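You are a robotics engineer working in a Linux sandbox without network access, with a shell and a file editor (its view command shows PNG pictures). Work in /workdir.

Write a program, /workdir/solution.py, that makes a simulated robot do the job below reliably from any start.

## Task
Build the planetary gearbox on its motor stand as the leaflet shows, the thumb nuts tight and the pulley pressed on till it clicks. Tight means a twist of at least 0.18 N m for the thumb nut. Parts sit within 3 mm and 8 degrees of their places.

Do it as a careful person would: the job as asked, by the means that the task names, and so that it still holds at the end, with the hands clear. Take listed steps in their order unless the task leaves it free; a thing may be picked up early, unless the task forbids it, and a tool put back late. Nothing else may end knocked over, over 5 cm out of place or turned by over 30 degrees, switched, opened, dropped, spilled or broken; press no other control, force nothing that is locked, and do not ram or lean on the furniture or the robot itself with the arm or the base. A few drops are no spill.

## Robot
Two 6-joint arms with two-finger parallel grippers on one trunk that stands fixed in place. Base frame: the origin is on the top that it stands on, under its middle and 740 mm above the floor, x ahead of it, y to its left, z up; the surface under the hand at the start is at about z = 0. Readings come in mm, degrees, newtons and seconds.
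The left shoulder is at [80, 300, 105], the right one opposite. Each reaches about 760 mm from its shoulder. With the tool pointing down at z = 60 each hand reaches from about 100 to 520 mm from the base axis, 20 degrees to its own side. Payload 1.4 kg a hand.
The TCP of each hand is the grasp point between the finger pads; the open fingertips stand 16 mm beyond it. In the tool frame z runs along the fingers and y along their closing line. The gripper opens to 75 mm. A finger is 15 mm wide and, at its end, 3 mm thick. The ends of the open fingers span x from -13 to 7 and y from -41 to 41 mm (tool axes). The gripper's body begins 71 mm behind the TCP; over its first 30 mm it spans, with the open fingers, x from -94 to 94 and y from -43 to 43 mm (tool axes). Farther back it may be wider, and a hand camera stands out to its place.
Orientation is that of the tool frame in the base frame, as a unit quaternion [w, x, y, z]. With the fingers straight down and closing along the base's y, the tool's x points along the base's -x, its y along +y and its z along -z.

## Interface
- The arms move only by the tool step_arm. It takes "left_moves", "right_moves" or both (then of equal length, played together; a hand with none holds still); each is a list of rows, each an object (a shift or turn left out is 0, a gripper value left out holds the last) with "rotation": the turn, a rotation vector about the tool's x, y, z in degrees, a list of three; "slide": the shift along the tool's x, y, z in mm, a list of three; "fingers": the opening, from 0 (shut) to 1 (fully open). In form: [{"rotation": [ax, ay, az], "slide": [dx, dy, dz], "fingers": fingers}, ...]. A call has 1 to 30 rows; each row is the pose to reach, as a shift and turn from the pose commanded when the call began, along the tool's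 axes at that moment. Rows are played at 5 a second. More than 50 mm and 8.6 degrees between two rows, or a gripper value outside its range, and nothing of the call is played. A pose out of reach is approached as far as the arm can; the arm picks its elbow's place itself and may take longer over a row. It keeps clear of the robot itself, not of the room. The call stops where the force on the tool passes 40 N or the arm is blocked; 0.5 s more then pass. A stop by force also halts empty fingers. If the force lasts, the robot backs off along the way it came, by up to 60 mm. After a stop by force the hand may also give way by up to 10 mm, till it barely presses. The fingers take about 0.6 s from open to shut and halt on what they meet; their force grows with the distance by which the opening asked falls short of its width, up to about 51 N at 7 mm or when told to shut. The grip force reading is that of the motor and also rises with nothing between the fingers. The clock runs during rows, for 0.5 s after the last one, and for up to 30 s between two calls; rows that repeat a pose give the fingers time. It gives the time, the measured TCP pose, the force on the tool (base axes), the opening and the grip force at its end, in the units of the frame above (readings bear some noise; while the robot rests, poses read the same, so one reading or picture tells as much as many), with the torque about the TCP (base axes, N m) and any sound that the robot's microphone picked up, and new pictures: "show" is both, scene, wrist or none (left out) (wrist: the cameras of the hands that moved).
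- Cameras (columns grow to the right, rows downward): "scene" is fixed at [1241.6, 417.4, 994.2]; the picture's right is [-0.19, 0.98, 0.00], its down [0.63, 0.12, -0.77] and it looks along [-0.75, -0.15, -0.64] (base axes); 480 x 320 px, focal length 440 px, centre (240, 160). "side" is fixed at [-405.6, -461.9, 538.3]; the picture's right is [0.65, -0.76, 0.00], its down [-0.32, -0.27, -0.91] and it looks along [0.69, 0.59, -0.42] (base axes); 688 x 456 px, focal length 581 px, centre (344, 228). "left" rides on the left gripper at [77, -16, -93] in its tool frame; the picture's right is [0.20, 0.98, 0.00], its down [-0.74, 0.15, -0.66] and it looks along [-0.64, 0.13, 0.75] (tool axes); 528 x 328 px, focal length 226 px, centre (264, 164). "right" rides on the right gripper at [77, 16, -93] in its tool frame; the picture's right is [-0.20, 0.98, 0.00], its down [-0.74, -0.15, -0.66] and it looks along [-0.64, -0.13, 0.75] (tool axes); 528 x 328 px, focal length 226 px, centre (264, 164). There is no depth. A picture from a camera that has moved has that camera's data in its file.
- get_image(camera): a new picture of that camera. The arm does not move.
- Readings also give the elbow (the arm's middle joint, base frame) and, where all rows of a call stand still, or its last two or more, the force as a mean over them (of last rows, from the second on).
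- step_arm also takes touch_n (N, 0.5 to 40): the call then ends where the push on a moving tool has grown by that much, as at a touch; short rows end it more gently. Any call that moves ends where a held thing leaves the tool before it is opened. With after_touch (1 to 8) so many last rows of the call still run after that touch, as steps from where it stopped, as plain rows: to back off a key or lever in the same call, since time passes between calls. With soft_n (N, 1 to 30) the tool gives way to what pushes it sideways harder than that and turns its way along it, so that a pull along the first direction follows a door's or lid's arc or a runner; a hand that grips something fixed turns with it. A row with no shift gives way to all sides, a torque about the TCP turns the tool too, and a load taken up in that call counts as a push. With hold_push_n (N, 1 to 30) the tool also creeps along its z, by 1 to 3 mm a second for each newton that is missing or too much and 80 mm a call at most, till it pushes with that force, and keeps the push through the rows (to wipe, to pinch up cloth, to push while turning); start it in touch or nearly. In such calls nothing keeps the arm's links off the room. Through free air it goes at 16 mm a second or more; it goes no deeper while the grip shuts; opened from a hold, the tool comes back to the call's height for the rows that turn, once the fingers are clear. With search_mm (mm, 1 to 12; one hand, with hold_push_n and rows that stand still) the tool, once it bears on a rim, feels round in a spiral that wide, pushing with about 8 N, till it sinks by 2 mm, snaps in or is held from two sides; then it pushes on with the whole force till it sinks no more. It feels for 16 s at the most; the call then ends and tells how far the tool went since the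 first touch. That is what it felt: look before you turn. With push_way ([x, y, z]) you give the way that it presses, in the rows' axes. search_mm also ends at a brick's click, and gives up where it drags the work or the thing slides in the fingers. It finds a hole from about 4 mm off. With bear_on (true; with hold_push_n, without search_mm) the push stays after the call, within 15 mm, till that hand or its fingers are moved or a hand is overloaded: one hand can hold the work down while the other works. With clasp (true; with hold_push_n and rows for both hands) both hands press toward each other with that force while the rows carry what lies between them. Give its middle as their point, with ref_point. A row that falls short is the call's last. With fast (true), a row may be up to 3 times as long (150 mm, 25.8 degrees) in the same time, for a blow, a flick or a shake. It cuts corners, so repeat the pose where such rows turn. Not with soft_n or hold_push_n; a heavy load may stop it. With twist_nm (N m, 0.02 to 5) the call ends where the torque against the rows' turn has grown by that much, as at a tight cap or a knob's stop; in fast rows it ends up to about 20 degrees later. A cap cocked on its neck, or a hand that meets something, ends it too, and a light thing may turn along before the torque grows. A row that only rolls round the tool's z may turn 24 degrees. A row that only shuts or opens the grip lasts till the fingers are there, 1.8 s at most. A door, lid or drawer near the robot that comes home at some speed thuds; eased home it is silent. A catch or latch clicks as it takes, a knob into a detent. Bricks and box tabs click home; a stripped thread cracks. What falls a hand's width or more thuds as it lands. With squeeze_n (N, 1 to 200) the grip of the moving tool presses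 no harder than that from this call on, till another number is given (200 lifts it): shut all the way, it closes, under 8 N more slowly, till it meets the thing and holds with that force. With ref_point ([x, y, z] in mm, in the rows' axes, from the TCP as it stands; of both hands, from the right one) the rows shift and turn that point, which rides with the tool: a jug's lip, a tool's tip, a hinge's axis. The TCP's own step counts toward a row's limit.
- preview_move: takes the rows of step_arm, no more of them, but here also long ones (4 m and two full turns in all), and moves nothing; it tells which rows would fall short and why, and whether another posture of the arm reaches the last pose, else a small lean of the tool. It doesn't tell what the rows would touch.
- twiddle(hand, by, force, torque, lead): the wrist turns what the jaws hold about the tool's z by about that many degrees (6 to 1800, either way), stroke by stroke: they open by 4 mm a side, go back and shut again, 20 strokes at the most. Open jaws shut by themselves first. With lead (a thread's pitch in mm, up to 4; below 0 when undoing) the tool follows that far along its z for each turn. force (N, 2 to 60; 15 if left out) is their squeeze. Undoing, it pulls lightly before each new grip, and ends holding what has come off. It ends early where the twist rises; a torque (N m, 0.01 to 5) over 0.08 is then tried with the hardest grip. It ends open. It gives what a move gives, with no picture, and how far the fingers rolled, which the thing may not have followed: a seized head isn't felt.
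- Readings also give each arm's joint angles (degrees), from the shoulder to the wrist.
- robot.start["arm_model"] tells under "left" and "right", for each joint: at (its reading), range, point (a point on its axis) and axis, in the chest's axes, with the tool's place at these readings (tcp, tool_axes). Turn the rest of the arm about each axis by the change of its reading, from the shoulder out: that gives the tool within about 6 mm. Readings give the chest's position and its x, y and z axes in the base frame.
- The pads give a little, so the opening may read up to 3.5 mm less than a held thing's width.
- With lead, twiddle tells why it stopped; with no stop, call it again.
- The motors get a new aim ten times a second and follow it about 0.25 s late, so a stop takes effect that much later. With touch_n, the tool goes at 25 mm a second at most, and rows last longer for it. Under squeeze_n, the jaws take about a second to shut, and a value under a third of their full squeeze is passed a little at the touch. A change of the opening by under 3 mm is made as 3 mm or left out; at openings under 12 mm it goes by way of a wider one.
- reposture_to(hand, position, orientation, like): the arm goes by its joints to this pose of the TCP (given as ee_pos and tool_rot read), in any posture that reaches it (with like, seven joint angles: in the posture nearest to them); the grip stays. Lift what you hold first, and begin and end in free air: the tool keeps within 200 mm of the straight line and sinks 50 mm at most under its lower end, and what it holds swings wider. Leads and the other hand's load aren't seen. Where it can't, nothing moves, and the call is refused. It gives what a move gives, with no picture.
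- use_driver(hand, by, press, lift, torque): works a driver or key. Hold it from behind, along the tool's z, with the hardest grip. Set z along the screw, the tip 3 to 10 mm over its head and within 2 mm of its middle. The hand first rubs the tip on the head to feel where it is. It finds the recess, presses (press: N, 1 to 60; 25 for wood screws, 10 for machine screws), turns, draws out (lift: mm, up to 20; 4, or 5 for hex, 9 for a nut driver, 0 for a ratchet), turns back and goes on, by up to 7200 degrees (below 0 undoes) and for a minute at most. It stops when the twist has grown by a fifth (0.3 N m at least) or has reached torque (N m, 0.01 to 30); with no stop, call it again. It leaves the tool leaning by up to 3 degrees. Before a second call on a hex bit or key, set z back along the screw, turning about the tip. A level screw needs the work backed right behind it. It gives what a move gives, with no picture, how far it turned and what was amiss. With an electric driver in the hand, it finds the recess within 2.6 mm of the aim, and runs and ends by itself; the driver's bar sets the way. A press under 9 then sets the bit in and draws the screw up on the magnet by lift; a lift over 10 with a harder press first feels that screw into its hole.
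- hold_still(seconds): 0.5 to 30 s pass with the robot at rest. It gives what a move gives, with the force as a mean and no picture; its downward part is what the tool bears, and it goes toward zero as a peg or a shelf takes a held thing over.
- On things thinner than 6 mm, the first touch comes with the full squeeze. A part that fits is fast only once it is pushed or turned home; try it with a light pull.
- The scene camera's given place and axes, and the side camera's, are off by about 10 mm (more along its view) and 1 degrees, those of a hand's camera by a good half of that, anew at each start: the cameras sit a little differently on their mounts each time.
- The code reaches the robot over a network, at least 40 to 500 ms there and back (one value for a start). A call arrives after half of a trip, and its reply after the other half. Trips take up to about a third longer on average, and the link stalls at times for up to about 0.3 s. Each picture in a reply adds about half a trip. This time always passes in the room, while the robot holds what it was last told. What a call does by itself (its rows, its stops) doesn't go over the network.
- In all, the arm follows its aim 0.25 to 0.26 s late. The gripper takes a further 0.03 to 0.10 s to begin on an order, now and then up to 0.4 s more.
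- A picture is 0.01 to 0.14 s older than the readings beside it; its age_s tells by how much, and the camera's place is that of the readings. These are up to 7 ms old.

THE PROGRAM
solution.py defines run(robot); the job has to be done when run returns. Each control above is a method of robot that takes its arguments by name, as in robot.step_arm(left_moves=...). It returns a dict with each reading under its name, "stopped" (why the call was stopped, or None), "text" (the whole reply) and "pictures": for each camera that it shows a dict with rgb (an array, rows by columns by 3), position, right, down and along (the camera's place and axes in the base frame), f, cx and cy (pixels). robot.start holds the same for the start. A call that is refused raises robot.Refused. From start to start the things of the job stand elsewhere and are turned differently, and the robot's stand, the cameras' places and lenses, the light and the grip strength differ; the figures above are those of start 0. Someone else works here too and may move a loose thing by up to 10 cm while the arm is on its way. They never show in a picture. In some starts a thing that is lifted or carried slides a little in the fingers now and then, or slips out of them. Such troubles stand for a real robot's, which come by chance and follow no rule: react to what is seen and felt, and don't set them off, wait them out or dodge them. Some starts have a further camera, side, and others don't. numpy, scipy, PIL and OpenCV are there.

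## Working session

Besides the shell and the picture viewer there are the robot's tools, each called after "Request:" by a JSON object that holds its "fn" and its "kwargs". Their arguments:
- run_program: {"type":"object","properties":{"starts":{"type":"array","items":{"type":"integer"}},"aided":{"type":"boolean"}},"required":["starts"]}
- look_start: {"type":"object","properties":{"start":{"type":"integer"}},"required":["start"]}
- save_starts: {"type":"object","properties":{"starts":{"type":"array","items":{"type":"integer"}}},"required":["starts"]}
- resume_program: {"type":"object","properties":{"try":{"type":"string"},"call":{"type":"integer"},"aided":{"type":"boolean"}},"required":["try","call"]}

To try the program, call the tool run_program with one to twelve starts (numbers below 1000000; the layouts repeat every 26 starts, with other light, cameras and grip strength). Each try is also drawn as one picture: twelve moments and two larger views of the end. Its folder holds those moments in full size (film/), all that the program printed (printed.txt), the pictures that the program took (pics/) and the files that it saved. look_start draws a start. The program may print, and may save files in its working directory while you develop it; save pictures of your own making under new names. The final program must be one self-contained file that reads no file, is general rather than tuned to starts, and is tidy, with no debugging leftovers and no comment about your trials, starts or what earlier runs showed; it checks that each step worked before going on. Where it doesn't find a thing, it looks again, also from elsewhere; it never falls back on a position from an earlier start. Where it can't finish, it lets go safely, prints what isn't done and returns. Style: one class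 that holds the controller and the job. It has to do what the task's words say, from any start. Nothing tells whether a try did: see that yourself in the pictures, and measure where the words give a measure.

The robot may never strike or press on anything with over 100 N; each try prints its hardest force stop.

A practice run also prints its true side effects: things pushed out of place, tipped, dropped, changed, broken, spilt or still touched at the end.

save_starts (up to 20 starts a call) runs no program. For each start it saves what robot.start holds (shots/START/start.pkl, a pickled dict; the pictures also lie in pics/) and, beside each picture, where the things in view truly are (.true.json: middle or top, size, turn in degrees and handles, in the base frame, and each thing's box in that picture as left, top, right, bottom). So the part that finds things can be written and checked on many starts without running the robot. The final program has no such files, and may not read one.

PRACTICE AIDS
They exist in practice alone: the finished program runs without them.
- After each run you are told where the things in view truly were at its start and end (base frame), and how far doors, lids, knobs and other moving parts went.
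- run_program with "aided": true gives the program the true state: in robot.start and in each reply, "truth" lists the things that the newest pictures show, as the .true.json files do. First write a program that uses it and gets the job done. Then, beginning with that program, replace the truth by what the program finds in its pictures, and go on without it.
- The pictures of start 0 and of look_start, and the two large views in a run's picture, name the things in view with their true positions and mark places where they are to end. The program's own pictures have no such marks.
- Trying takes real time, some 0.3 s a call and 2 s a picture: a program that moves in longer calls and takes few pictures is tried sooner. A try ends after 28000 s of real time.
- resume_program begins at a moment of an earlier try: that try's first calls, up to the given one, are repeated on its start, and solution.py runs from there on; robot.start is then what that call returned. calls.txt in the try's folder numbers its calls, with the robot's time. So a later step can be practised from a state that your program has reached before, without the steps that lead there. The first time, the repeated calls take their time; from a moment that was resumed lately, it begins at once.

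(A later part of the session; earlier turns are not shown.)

```bash
cd /workdir; cat src/a_head.py; sed -n 1,216p src/b_shapes.py
```

```text
"""Builds the planetary gearbox on its motor stand.

The hand cameras find the parts by colour and measure them by fitting edge
models. One Kalman filter holds the places of all parts and the errors of both
arms. Lengths are in mm, joint angles in degrees, small turns in radians.
"""
import functools
import itertools
from types import SimpleNamespace as Record

import cv2
import numpy as np
from scipy.sparse.csgraph import dijkstra
from scipy.spatial import cKDTree
from scipy.spatial.transform import Rotation

cv2.setNumThreads(1)

# ---------------------------------------------------------------- poses


def length(v):
    return np.sqrt(np.einsum('...i,...i', v, v))


def unit(v):
    return v / (length(v)[..., None] + 1e-12)


def wrap(angle, period):
    return (angle + period / 2) % period - period / 2


def cross_matrix(v):
    return np.cross(np.eye(3), np.asarray(v)[..., None, :])


def pose(step):
    """The pose of a shift and a rotation vector, or the poses of many."""
    step = np.array(step, float)
    T = np.zeros(step.shape[:-1] + (4, 4))
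    T[..., :3, :3] = Rotation.from_rotvec(step.reshape(-1, 6)[:, 3:]).as_matrix().reshape(T.shape[:-2] + (3, 3))
    T[..., :3, 3] = step[..., :3]
    T[..., 3, 3] = 1
    return T


def place(x=0., y=0., z=0., yaw=0.):
    x, y, z, yaw = np.broadcast_arrays(x, y, z, yaw)
    return pose(np.stack([x, y, z, 0 * x, 0 * x, np.radians(yaw)], -1))


def axes_pose(axes, origin):
    U, _, V = np.linalg.svd(np.transpose(axes))
    T = place(*origin)
    T[:3, :3] = U @ V
    return T


inv = np.linalg.inv


def gap(A, B):
    """The shift and rotation vector from pose A to pose B, in A's axes."""
    D = inv(A) @ B
    turn = Rotation.from_matrix(D[..., :3, :3].reshape(-1, 3, 3)).as_rotvec()
    return np.concatenate([D[..., :3, 3], turn.reshape(D.shape[:-2] + (3,))], -1)


def apply(T, points):
    return points @ np.swapaxes(T[..., :3, :3], -1, -2) + T[..., None, :3, 3]


def adjoint(T):
    R = T[:3, :3]
    return np.block([[R, cross_matrix(T[:3, 3]) @ R], [np.zeros((3, 3)), R]])


def yaw_of(T):
    return np.degrees(np.arctan2(T[..., 1, 0], T[..., 0, 0]))


def tilt_of(T):
    return np.degrees(np.arccos(np.clip(T[..., 2, 2], -1, 1)))


def spread(*sigmas):
    """Variances of three shifts (mm) and three turns (degrees)."""
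    return np.r_[sigmas[:3], np.radians(sigmas[3:])] ** 2


def polar(radius, angle):
    return np.stack([radius * np.cos(np.radians(angle)), radius * np.sin(np.radians(angle))], -1)


# ---------------------------------------------------------------- the parts

THIRDS = np.array([0., 120., 240.])
STUDS, PINS = polar(58, THIRDS), polar(30, THIRDS)
DECK, STAGE, STUD_TOP = 56., 24.5, 122.
CARRIER_TURN, PLANET_TURN = 60, 15
# The leaflet's steps: the part, which earlier one carries it (0 is the stand), where on that one, how high and how
# turned, and how far above its seat it begins to engage. Carriers and planets are turned relative to the stand.
LEAFLET = [('carrier', 0, (0, 0), DECK, CARRIER_TURN, 4.5), ('sun', 0, (0, 0), DECK + 4.5, 0, 13),
           *[('planet', 1, pin, 4.3, PLANET_TURN, 18.7) for pin in PINS], ('ring', 0, (0, 0), DECK, 0, 66),
           ('geared plate', 1, (0, 0), 18.8, 0, 4.5), ('carrier', 7, (0, 0), 4.3, CARRIER_TURN, 19),
           *[('planet', 8, pin, 4.3, PLANET_TURN, 18.7) for pin in PINS], ('ring', 0, (0, 0), DECK + STAGE, 0, 41.5),
           ('output plate', 8, (0, 0), 18.8, 0, 4.5), ('cover', 0, (0, 0), DECK + 2 * STAGE, 0, 17),
           *[('nut', 14, stud, 5, 0, 12) for stud in STUDS],
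           ('bearing', 14, (0, 0), 5, 0, 24), ('pulley', 14, (0, 0), 14, 0, 15)]
# How far above its seat the sliding fit of a part ends; from there on it is screwed or pressed.
RELEASE = {'nut': 6., 'bearing': 18., 'pulley': 9.}
PITCH, TIGHT = 1., 0.18
MAT, PLAIN, RED, ORANGE, YELLOW, BLUE = range(6)
KINDRED = {PLAIN: [PLAIN], RED: [RED], BLUE: [BLUE], ORANGE: [ORANGE, YELLOW], YELLOW: [YELLOW, ORANGE]}


def circle(radius, at=(0, 0), n=36):
    return polar(radius, np.arange(n) * 360 / n) + at


def threefold(outline):
    return np.vstack([outline @ place(yaw=a)[:2, :2].T for a in THIRDS])


def triangle(reach, corner):
    return threefold(polar(corner, np.linspace(-60, 60, 9)) + (reach, 0))


def lugged_disc():
    return threefold(np.vstack([polar(8.05, np.linspace(-90, 90, 11)) + STUDS[0],
                                polar(53, np.linspace(8.74, 111.26, 28))]))


def loft(rings, hole=False, blind=False, creased=True, weight=1.):
    """A solid or a hole through stacked outlines; weight tells how well its edges show."""
    return Record(rings=np.array(rings, float), hole=hole, blind=blind, creased=creased, weight=weight)


def prism(outline, *heights, **options):
    return loft([np.c_[outline, np.full(len(outline), z)] for z in heights], **options)


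def post(radius, at, foot, top, chamfer, n=24, **options):
    profile = (radius, foot), (radius, top - chamfer), (radius - chamfer, top)
    return loft([np.c_[circle(r, at, n), np.full(n, z)] for r, z in profile], **options)


def teeth(count, root, tip, widths, foot, top, turn=0., weight=0.6):
    def section(z, narrowing, slope):
        side = np.array([[r, -w / 2 * narrowing, z + slope * k] for r, w, k in
                         zip((root, (root + tip) / 2, tip), widths, (0, 0.5, 1))])
        return np.vstack([side, side[::-1] * (1, -1, 1)])[::1 if tip > root else -1]
    rings = np.array([section(foot, 0.1, 1.4), section(foot + 1.8, 1, 0),
                      section(top - 1.8, 1, 0), section(top, 0.1, -1.4)])
    return [loft(apply(place(yaw=turn + 360 * i / count), rings), creased=False, weight=weight)
            for i in range(count)]


def gear(foot, top):
    return [prism(circle(12), foot, top)] + teeth(12, 12, 17.05, (3.7, 2.9, 1.7), foot, top)


def holed_plate():
    return [prism(triangle(30, 9.2), 0, 4)] + [prism(circle(5.05, p, 24), 0, 4, hole=True) for p in PINS]


def stud_holes(top):
    return [prism(circle(3.3, s, 16), 0, top, hole=True) for s in STUDS]


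def across(width, height, turns, at=(0, 0), cost=0.):
    """Grips: the middle, the fingertips' height, the turn of the closing line, the width and a cost."""
    return [(*at, height, turn, width, cost) for turn in turns]


def catalogue():
    """Every kind of part: its solids, colour, number, period of symmetry and grips."""
    any_way, tooth_gaps = np.arange(0, 360, 15), np.arange(15, 360, 30)
    gear_grips = across(33.5, 4.5, tooth_gaps) + across(33.5, 7.5, tooth_gaps, cost=0.7)
    arc = np.linspace(-26.6, 26.6, 4)
    window = np.vstack([polar(42.85, arc), polar(21, arc[::-1])])
    return {
        'stand': Record(
            colour=PLAIN, count=1, period=120, grips=[],
            lofts=[prism(triangle(58, 16), 0, 6, weight=0.5), prism(circle(30), 6, 48, weight=0),
                   prism(lugged_disc(), 48, DECK), prism(circle(17.7), DECK, DECK + 4.5),
                   post(5.55, (0, 0), DECK + 4.5, 73.2, 1.1, n=6)]
            + [prism(circle(7, s, 24), 6, 48, weight=0.3) for s in STUDS]
            + [post(2.85, s, DECK, STUD_TOP, 0.8, weight=0.6) for s in STUDS]),
        'carrier': Record(
            colour=PLAIN, count=2, period=120,
            lofts=[prism(triangle(30, 9.2), 0, 4.2), prism(circle(18.15, n=48), 0, 4.2, hole=True)]
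            + [post(4.85, p, 4.2, 23, 1.3, creased=False) for p in PINS],
            grips=[g for a, p in zip(THIRDS, PINS) for g in
                   across(61.7, 11, (a + 90, a + 270), -p / 2) + across(9.7, 9, any_way[::2], p, cost=3)]),
        'sun': Record(
            colour=YELLOW, count=1, period=60, grips=gear_grips,
            lofts=gear(0, 14) + [prism(circle(5.82, n=6), 0, 14, hole=True, weight=1.5)]),
        'planet': Record(
            colour=RED, count=6, period=30, grips=gear_grips,
            lofts=gear(0, 14) + [prism(circle(5.05, n=24), 0, 14, hole=True)]),
        'ring': Record(
            colour=BLUE, count=2, period=120,
            lofts=[prism(lugged_disc(), 0, STAGE), prism(circle(47.9, n=72), 0, STAGE, hole=True, weight=0.5)]
            + stud_holes(STAGE) + teeth(36, 47.9, 43, (4.8, 3.6, 1.9), 0, STAGE, weight=0.2),
            grips=[g for a in range(5, 360, 10) if abs(wrap(a, 120)) > 20
                   for z, cost in ((13, 0), (17.5, 1.5)) for g in across(11, z, (a, a + 180), polar(47.7, a), cost)]),
        'geared plate': Record(
            colour=YELLOW, count=1, period=120, grips=across(33.5, 12.5, tooth_gaps),
            lofts=holed_plate() + [prism(circle(17.9, n=48), 4, 8.5, weight=0.4)] + gear(8.5, 23.5)),
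        'output plate': Record(
            colour=ORANGE, count=1, period=120, grips=across(14, 18, any_way),
            lofts=holed_plate() + [post(7, (0, 0), 4, 35.7, 1, creased=False)]),
        'cover': Record(
            colour=PLAIN, count=1, period=120, grips=across(42, 6.5, any_way),
            lofts=[prism(lugged_disc(), 0, 5), prism(circle(21, n=48), 5, 13),
                   prism(circle(16.2, n=48), 5, 13, hole=True, blind=True), prism(circle(8.85), 0, 5, hole=True)]
            + stud_holes(5) + [prism(window @ place(yaw=a + 60)[:2, :2].T, 0, 5, hole=True) for a in THIRDS]),
        'nut': Record(
            colour=PLAIN, count=3, period=0, grips=across(25.5, 3.5, any_way),
            lofts=[prism(circle(7.1), 0, 4.3, weight=0.2), prism(circle(12.7), 4.3, 13.2),
                   prism(circle(4.6, n=16), 13.2, 13.3, weight=1.5),
                   prism(circle(3.2, n=16), 0, 13.3, hole=True, weight=1.5)]),
        'bearing': Record(
            colour=PLAIN, count=1, period=0, grips=across(32, 3, any_way),
            lofts=[prism(circle(16.05, n=48), 0, 9), prism(circle(13.25), 8.9, 9, hole=True),
                   prism(circle(9.95), 8.9, 9), prism(circle(7.35), 0, 9, hole=True)]),
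        'pulley': Record(
            colour=PLAIN, count=1, period=0, grips=across(40, 3, any_way),
            lofts=[prism(circle(20.1, n=48), 0, 1.5), prism(circle(17, n=48), 1.5, 16.5, weight=0.3),
                   prism(circle(20.1, n=48), 16.5, 18), prism(circle(7.35), 0, 18, hole=True)]),
    }


def edge_model(lofts, step=1.5):
    """Points on the edges of the solids, with their direction and the normals of both faces."""
    rows = []
    for solid in lofts:
        S = solid.rings[:, ::-1] if solid.hole else solid.rings
        N = np.roll(S, -1, 1)
        walls = unit(np.cross(N[:-1] - S[:-1] + N[1:] - S[1:], S[1:] - S[:-1] + N[1:] - N[:-1]))
        up = np.zeros_like(walls[:1]) + (0, 0, 1)
        faces = np.concatenate([up if solid.blind else -up, walls, up])
        for rim, group in (1, (S, N, faces[:-1], faces[1:])), (0, (S[:-1], S[1:], np.roll(walls, 1, 1), walls)):
            A, B, one, other = (x.reshape(-1, 3) for x in group)
            crease = ((one * other).sum(1) < 0.8) & bool(solid.creased and rim)
            size = length(B - A)
            count = np.maximum(1, np.round(size / step)).astype(int)
            weight = solid.weight * np.minimum(size / count / step, 1) * np.where(one[:, 2] < -0.99, 0.5, 1)
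            i = np.repeat(np.arange(len(A)), count * (size > 0.3) * (weight > 0))
            t = (np.arange(len(i)) - np.searchsorted(i, i) + 0.5) / count[i]
            rows.append(np.c_[A[i] + (B - A)[i] * t[:, None], unit(B - A)[i], one[i], other[i], crease[i], weight[i]])
    E = np.vstack(rows)
    return Record(points=E[:, :3], ways=E[:, 3:6], one=E[:, 6:9], other=E[:, 9:12],
                  crease=E[:, 12] > 0, weights=E[:, 13])


def build_shape(kind):
    """Adds to a catalogue entry its edges, half-millimetre voxels, surface and top faces."""
    shape = Record(**vars(kind), **vars(edge_model(kind.lofts)))
    corners = np.vstack([solid.rings.reshape(-1, 3) for solid in kind.lofts])
    shape.low, shape.high = corners.min(0) - 1, corners.max(0) + 1
    shape.radius, shape.height = length(corners[:, :2]).max(), corners[:, 2].max()
    shape.hull = np.vstack([solid.rings[:, ::2].reshape(-1, 3) for solid in kind.lofts if not solid.hole])
    V = np.zeros(np.ceil((shape.high - shape.low) * 2).astype(int)[::-1], np.uint8)
    for solid in kind.lofts:
        levels = solid.rings[:, :, 2].mean(1)
        for k, z in enumerate(shape.low[2] + (np.arange(len(V)) + 0.5) / 2):
            if levels[0] <= z < levels[-1]:
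                j = np.searchsorted(levels, z, 'right') - 1
                t = (z - levels[j]) / (levels[j + 1] - levels[j])
                outline = (solid.rings[j] * (1 - t) + solid.rings[j + 1] * t - shape.low)[:, :2]
                cv2.fillPoly(V[k], [np.round((outline * 2 - 0.5) * 16).astype(np.int32)], int(not solid.hole), shift=4)

    def core(voxels, size=3):
        inner = np.array([cv2.erode(layer, np.ones((size, size), np.uint8)) for layer in voxels])
        inner[1:-1] &= inner[:-2] & inner[2:]
        return inner

    coarse = np.ascontiguousarray(V[::2, ::2, ::2])
    surface = np.argwhere(coarse > core(coarse))[:, ::-1] + shape.low + 0.25
    shape.tree = cKDTree(surface)
    shape.sparse = surface[np.unique(np.floor(surface / 7), axis=0, return_index=True)[1]]
    top = (len(coarse) - coarse[::-1].argmax(0)) * coarse.any(0)
    top = top.astype(np.uint8)
    flat = np.argwhere((top > 0) & (cv2.erode(top, np.ones((3, 3))) == top))
    flat = flat[::len(flat) // 150 + 1]
    shape.skin = np.c_[flat[:, ::-1], top[tuple(flat.T)] - 2] + shape.low + 0.25
    shape.voxels = core(V).view(bool)
    return shape


def hidden(shape, points, eye):
    """Which of the points the shape hides from the eye, all in the shape's frame."""
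    rays = unit(eye - points)
    rays = np.where(np.abs(rays) < 1e-6, 1e-6, rays)
    a, b = (shape.low - points) / rays, (shape.high - points) / rays
    enter, leave = np.maximum(np.minimum(a, b).max(1), 0.6), np.maximum(a, b).min(1)
    result = np.zeros(len(points), bool)
    i = np.nonzero(leave > enter)[0]
    if len(i):
        samples = np.linspace(0, 1, int(min((leave - enter)[i].max() / 0.9 + 2, 110)))
        t = (enter[i, None] + (leave - enter)[i, None] * samples).astype(np.float32)
        start, way = np.float32(2 * (points[i] - shape.low)), np.float32(2 * rays[i])
        cells = [np.clip((start[:, c, None] + way[:, c, None] * t).astype(np.int32), 0, shape.voxels.shape[2 - c] - 1)
                 for c in (2, 1, 0)]
        result[i] = shape.voxels[tuple(cells)].any(1)
    return result
```

```bash
cd /workdir; ls runs/042_start81 | head -30; ls runs/042_start81/pics | sed -n 1,10p; ls runs/042_start81/pics | wc -l; sed -n 183,196p runs/042_start81/calls.txt | cut -c1-300; cat dev/devjob.py
```

```text
calls.txt
ck_01.pkl
ck_02.pkl
ck_03.pkl
ck_04.pkl
ck_05.pkl
ck_06.pkl
ck_07.pkl
ck_08.pkl
ck_09.pkl
ck_10.pkl
ck_11.pkl
ck_12.pkl
ck_13.pkl
ck_14.pkl
ck_15.pkl
ck_16.pkl
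ck_17.pkl
ck_18.pkl
ck_19.pkl
ck_fail1.pkl
ck_survey.pkl
film
film.png
look
pics
printed.txt
solution.py
000_left.json
000_left.png
000_right.json
000_right.png
000_scene.json
000_scene.png
000_side.json
000_side.png
003_left.json
003_left.png
542
183 425.9 s step_arm
184 429.1 s step_arm
185 432.3 s step_arm
186 435.5 s step_arm
187 438.7 s step_arm
188 441.3 s step_arm
189 441.6 s get_image
190 443.3 s step_arm
191 444.5 s step_arm
192 446.9 s step_arm
193 447.2 s get_image
194 452.1 s step_arm
195 453.5 s step_arm
196 453.8 s get_image
import lib, pickle, time, os, traceback, json
from lib import *
np.set_printoptions(precision=2, suppress=True, linewidth=170)
DEG=np.array([1,1,1,57.3,57.3,57.3])
TRUE={'geared carrier plate':('geared plate',7.5),'gearbox cover':('cover',6.5),'thumb nut':('nut',0),'planet carrier':('carrier',7.5),'planet gear':('planet',0),'gearbox motor stand':('stand',10.5),'ring gear':('ring',6.5),'ball bearing':('bearing',0),'sun gear':('sun',0),'output plate':('output plate',7.5)}
def truth_parts(tr):
    out=[]
    for t in tr:
        n,off=TRUE.get(t['name'],('pulley',0)); T=place(*t['centre'][:2],t['foot_top_z'][0],t['yaw']+(180 if n in('ring','cover','stand') else 15 if n=='planet' else 0))
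        out.append((n,T@place(-off),t['tilt']))
    return out
LIMIT=13000
class Spy:
    def __init__(s,robot): s.r=robot; s.start=robot.start; s.Refused=getattr(robot,'Refused',Exception); s.n=0; s.truth=robot.start.get('truth'); s.t=0; s.wait=0; s.tape=os.path.exists('/workdir/dev/TAPE')
    def __getattr__(s,name):
        def f(**k):
            t0=time.time(); r=getattr(s.r,name)(**k); s.n+=1; s.wait+=time.time()-t0
            open('tape.pkl','ab').write(pickle.dumps((s.n,name,k,r))) if s.tape else 0; s.t=r.get('time_s',s.t); s.truth=r.get('truth') or s.truth
            if r.get('pictures'): s.pic=list(r['pictures'].values())[0]
            odd={a:b for a,b in r.items() if b and 'allow a turn' not in a and 'so far' not in a and not a.startswith(('left_','right_','chest','time_s','text','pictures','truth'))}
            if odd: print('   #%d t=%.0f'%(s.n,s.t),name,odd)
            return r
        return f
class Dev(Job):
    looks=0; verbose=False; keep=True
    def __init__(s,robot,state=None):
        spy=Spy(robot)
        if state is None: Job.__init__(s,spy)
        else:
            s.robot=spy; s.shapes={k:build_shape(v) for k,v in catalogue().items()}
            s.holds={k:holds_of(v) for k,v in s.shapes.items()}
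            d=pickle.load(open(state,'rb')); spy.n=d.pop('calls'); s.__dict__.update(d)
            for p in s.parts: p.shape=s.shapes[p.kind]
            s.troubles=(RuntimeError,ValueError,cv2.error,spy.Refused); s.t0=time.time(); s.__dict__.setdefault('seat',getattr(s,'seat_now',None)); s.__dict__.setdefault('heard',''); s.__dict__.setdefault('node_count',1000); s.__dict__.setdefault('active',s.arms[0])
    def dump(s):
        if getattr(s,'part_now',None) not in s.parts: s.part_now=None
        for p in s.parts: p.shape=None
        try: return pickle.dumps({**{k:v for k,v in s.__dict__.items() if k not in('robot','shapes','holds','troubles')},'calls':s.robot.n})
        finally:
            for p in s.parts: p.shape=s.shapes[p.kind]
    def checkpoint(s,tag):
        open('ck_%s.pkl'%tag,'wb').write(s.dump()); print('== %s call %d t=%.0f real %.0f cpu %.0f'%(tag,s.robot.n,s.robot.t,s.robot.wait,time.process_time()),flush=True)
    def picture(s,arm):
        v=Job.picture(s,arm); v.rgb=s.robot.pic['rgb']; return v
    def accept(s,view,part,fit):
        view.fits[part.slot]=fit; Job.accept(s,view,part,fit)
    def look(s,arm,view=None):
        view=view or s.picture(arm); s.looks+=1
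        kinds={p.slot:p.kind for p in s.parts}
        seen=Job.look(s,arm,view); kinds.update({p.slot:p.kind for p in s.parts})
        im=cv2.resize(np.uint8(255*(np.clip(getattr(view,'rgb',view.image),0,255)[:,:,::-1]/255.)**0.75),None,fx=2,fy=2,interpolation=cv2.INTER_CUBIC); txt=[]
        for k,f in view.fits.items():
            if f:
                for x,y in (project(view,apply(f.T,f.points[::2]))+0.5)*2-0.5: cv2.circle(im,(int(x*16),int(y*16)),10,(255,0,255) if f.good else (0,0,255),-1,cv2.LINE_AA,4)
                txt.append((f,kinds.get(k,'?')))
        im=cv2.rotate(im,cv2.ROTATE_180)
        for f,k in txt:
            x,y=np.array(im.shape[1::-1])-2*project(view,f.T[:3,3]); cv2.putText(im,'%s %.2f %.0f'%(k[:4],f.score,f.surprise),(int(x),int(y)+30),0,0.5,(255,255,255) if f.good else (0,0,255),1)
        cv2.putText(im,'%d %s'%(s.looks,arm.side),(5,25),0,0.9,(0,255,255),2)
        os.makedirs('look',exist_ok=True); cv2.imwrite('look/%03d.jpg'%s.looks,im)
        bad=['%s %.2f c%.2f s%.0f e%.1f x%.1f'%(k,f.score,f.coloured,f.surprise,f.exposed,f.scale) for f,k in txt if not f.good and (s.verbose or f.scale>0.9)]
        if s.verbose: print(' look',s.looks,arm.side[0],arm.q.round(),' '.join('%s%.0f'%(k[:2],100*f.score) for f,k in txt if f.good),'BAD' if bad else '',bad or '')
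        elif bad: print('   look',s.looks,'BAD',bad)
        return seen
    def report(s):
        tr=truth_parts(s.robot.truth or []); out=[]
        for p in s.parts:
            W=s.where(p); c=[(length(T[:2,3]-W[:2,3]),T) for n,T,_ in tr if n==p.kind]
            d,T=min(c,key=lambda x:x[0]) if c else (99,None)
            out.append('%s(%d,%d)'%(p.kind[:4],*W[:2,3])+('' if d>60 else '[%.0f %s]'%(d,'%.0f'%wrap(yaw_of(W)-yaw_of(T),p.shape.period) if p.turn_known else '-')))
        print(len(s.parts),' '.join(sorted(out)))

    def trace(s,tag,v=None):
        print('    #%d'%s.robot.n,tag,'' if v is None else v*DEG)
    def grasp(s,plan):
        print('  grasp',plan.part.kind,plan.arm.side,'at',plan.part.T[:2,3].round(),'cost %.1f'%plan.cost,'tilt %.0f'%tilt_of(plan.T@DOWN),'direct',plan.direct,'q',plan.arm.q.round())
        Job.grasp(s,plan); print('    width %.1f'%plan.arm.grip_width,'inhand',gap(inv(plan.T),plan.part.T)*DEG)
    def true_stack(s):
        tr=truth_parts(s.robot.truth or []); st=[T for n,T,_ in tr if n=='stand']
        if st:
            out=[]
            for n,T,tilt in tr:
                D=inv(st[0])@T
                if n!='stand' and length(D[:2,3])<70: out.append('%s(%.1f %.1f %.1f y%.0f t%.0f)'%(n[:4],*D[:3,3],wrap(yaw_of(D),s.shapes[n].period or 1),tilt))
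            print('  TRUE stand',st[0][:2,3],yaw_of(st[0]).round(1),' '.join(out))
    def next_step(s):
        if time.time()-getattr(s,'t0',1e18)>LIMIT: print('TIME'); return False
        ok=Job.next_step(s); s.true_stack(); s.checkpoint('%02d'%(len(s.built)-1) if ok else 'end'); return ok
    def survey(s):
        Job.survey(s); s.report(); s.checkpoint('survey')
    def attempt(s,name,action):
        def f():
            try: action()
            except (ValueError,cv2.error): traceback.print_exc(file=sys.stdout); raise
        return Job.attempt(s,name,f)
    def install(s,seat):
        s.seat_now=seat
        try: Job.install(s,seat)
        except RuntimeError:
            s.fails=getattr(s,'fails',0)+1; s.true_stack(); s.checkpoint('fail%d'%s.fails)
            if time.time()-getattr(s,'t0',1e18)>LIMIT+600: traceback.print_exc(file=sys.stdout,limit=-1); raise TimeoutError
            raise

    def true_misfit(s,part,seat):
        tr=truth_parts(s.robot.truth or [])
        def near(p):
            W=s.where(p); c=[T for n,T,_ in tr if n==p.kind]
            if not c: return None
            T=min(c,key=lambda T:length(T[:3,3]-W[:3,3]))
            if length(T[:3,3]-W[:3,3])>25: return None
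            per=p.shape.period or 0.001; d=yaw_of(W)-yaw_of(T)
            return T@place(yaw=d-wrap(d,per))
        A,B=near(seat.parent),near(part)
        return None if A is None or B is None else (gap(A@seat.T,B)*DEG)[[0,1,2,5]]
    def bring(s,arm,seat):
        s.seat_now=seat; s.part_now=arm.load; Job.bring(s,arm,seat)
    def trace(s,tag,v=None):
        t=s.true_misfit(s.part_now,s.seat_now) if tag in('line up','seen','free','pushed') else None
        if tag.startswith(('stroke ','twists')): t=[(x['centre'],x['yaw'],x['tilt']) for x in s.robot.truth or [] if 'stand' in x['name'] or ('nut' in x['name'] and length(x['centre']-s.where(s.part_now)[:3,3])<25)]
        print('    #%d'%s.robot.n,tag,'' if v is None else v*DEG,'' if t is None or len(t)==0 else 'true %s'%t,flush=True)
def tape(run):
    f=open('/workdir/runs/%s/tape.pkl'%run,'rb'); out=[]
    while True:
        try: out.append(pickle.load(f))
        except EOFError: return out

def resume(robot,table):
    st=int(os.getcwd().split('start')[-1])
    if st in table:
        j=Dev(robot,'/workdir/runs/%03d_start%d/ck_%s.pkl'%(table[st][0],st,table[st][1]))
        if not hasattr(j,'built'): j.built=[j.stand]+[p for p in j.parts if p.parent is j.stand]
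    else:
        j=Dev(robot); j.wake(); j.survey(); j.report(); j.checkpoint('survey')
    return j
```

```bash
cd /workdir; ls runs/042_start81/pics | grep -E "^(17|18|19)"; ls runs/042_start81/look | sed -n 64,72p; grep -n "#189\|#193\|#179" runs/042_start81/printed.txt | cut -c1-100; python3 - <<'E'
import cv2,numpy as np
fs=['runs/042_start81/look/%03d.jpg'%i for i in (66,67,68,69)]
ims=[cv2.imread(f) for f in fs]
cv2.imwrite('view/r81.png',np.vstack([np.hstack(ims[:2]),np.hstack(ims[2:])]))
E
```

```text
170_right.json
170_right.png
173_right.json
173_right.png
178_right.json
178_right.png
180_right.json
180_right.png
182_right.json
182_right.png
184_right.json
184_right.png
190_right.json
190_right.png
192_right.json
192_right.png
196_right.json
196_right.png
064.jpg
065.jpg
066.jpg
067.jpg
068.jpg
069.jpg
070.jpg
071.jpg
072.jpg
71:    #179 line up [-0.04 -0.25 67.56 -0.12 -0.15 -0.06] true [ 0.15 -0.35 67.    0.  ]
82:    #189 seen [-0.05  0.75 -0.02 -0.11  0.14 -0.33] true [ 0.01  0.75  0.   -1.  ]
83:    #193 free [ 0.11  0.75 -0.01 -0.06  0.17 -0.16] true [0.01 0.64 0.   0.  ]
```

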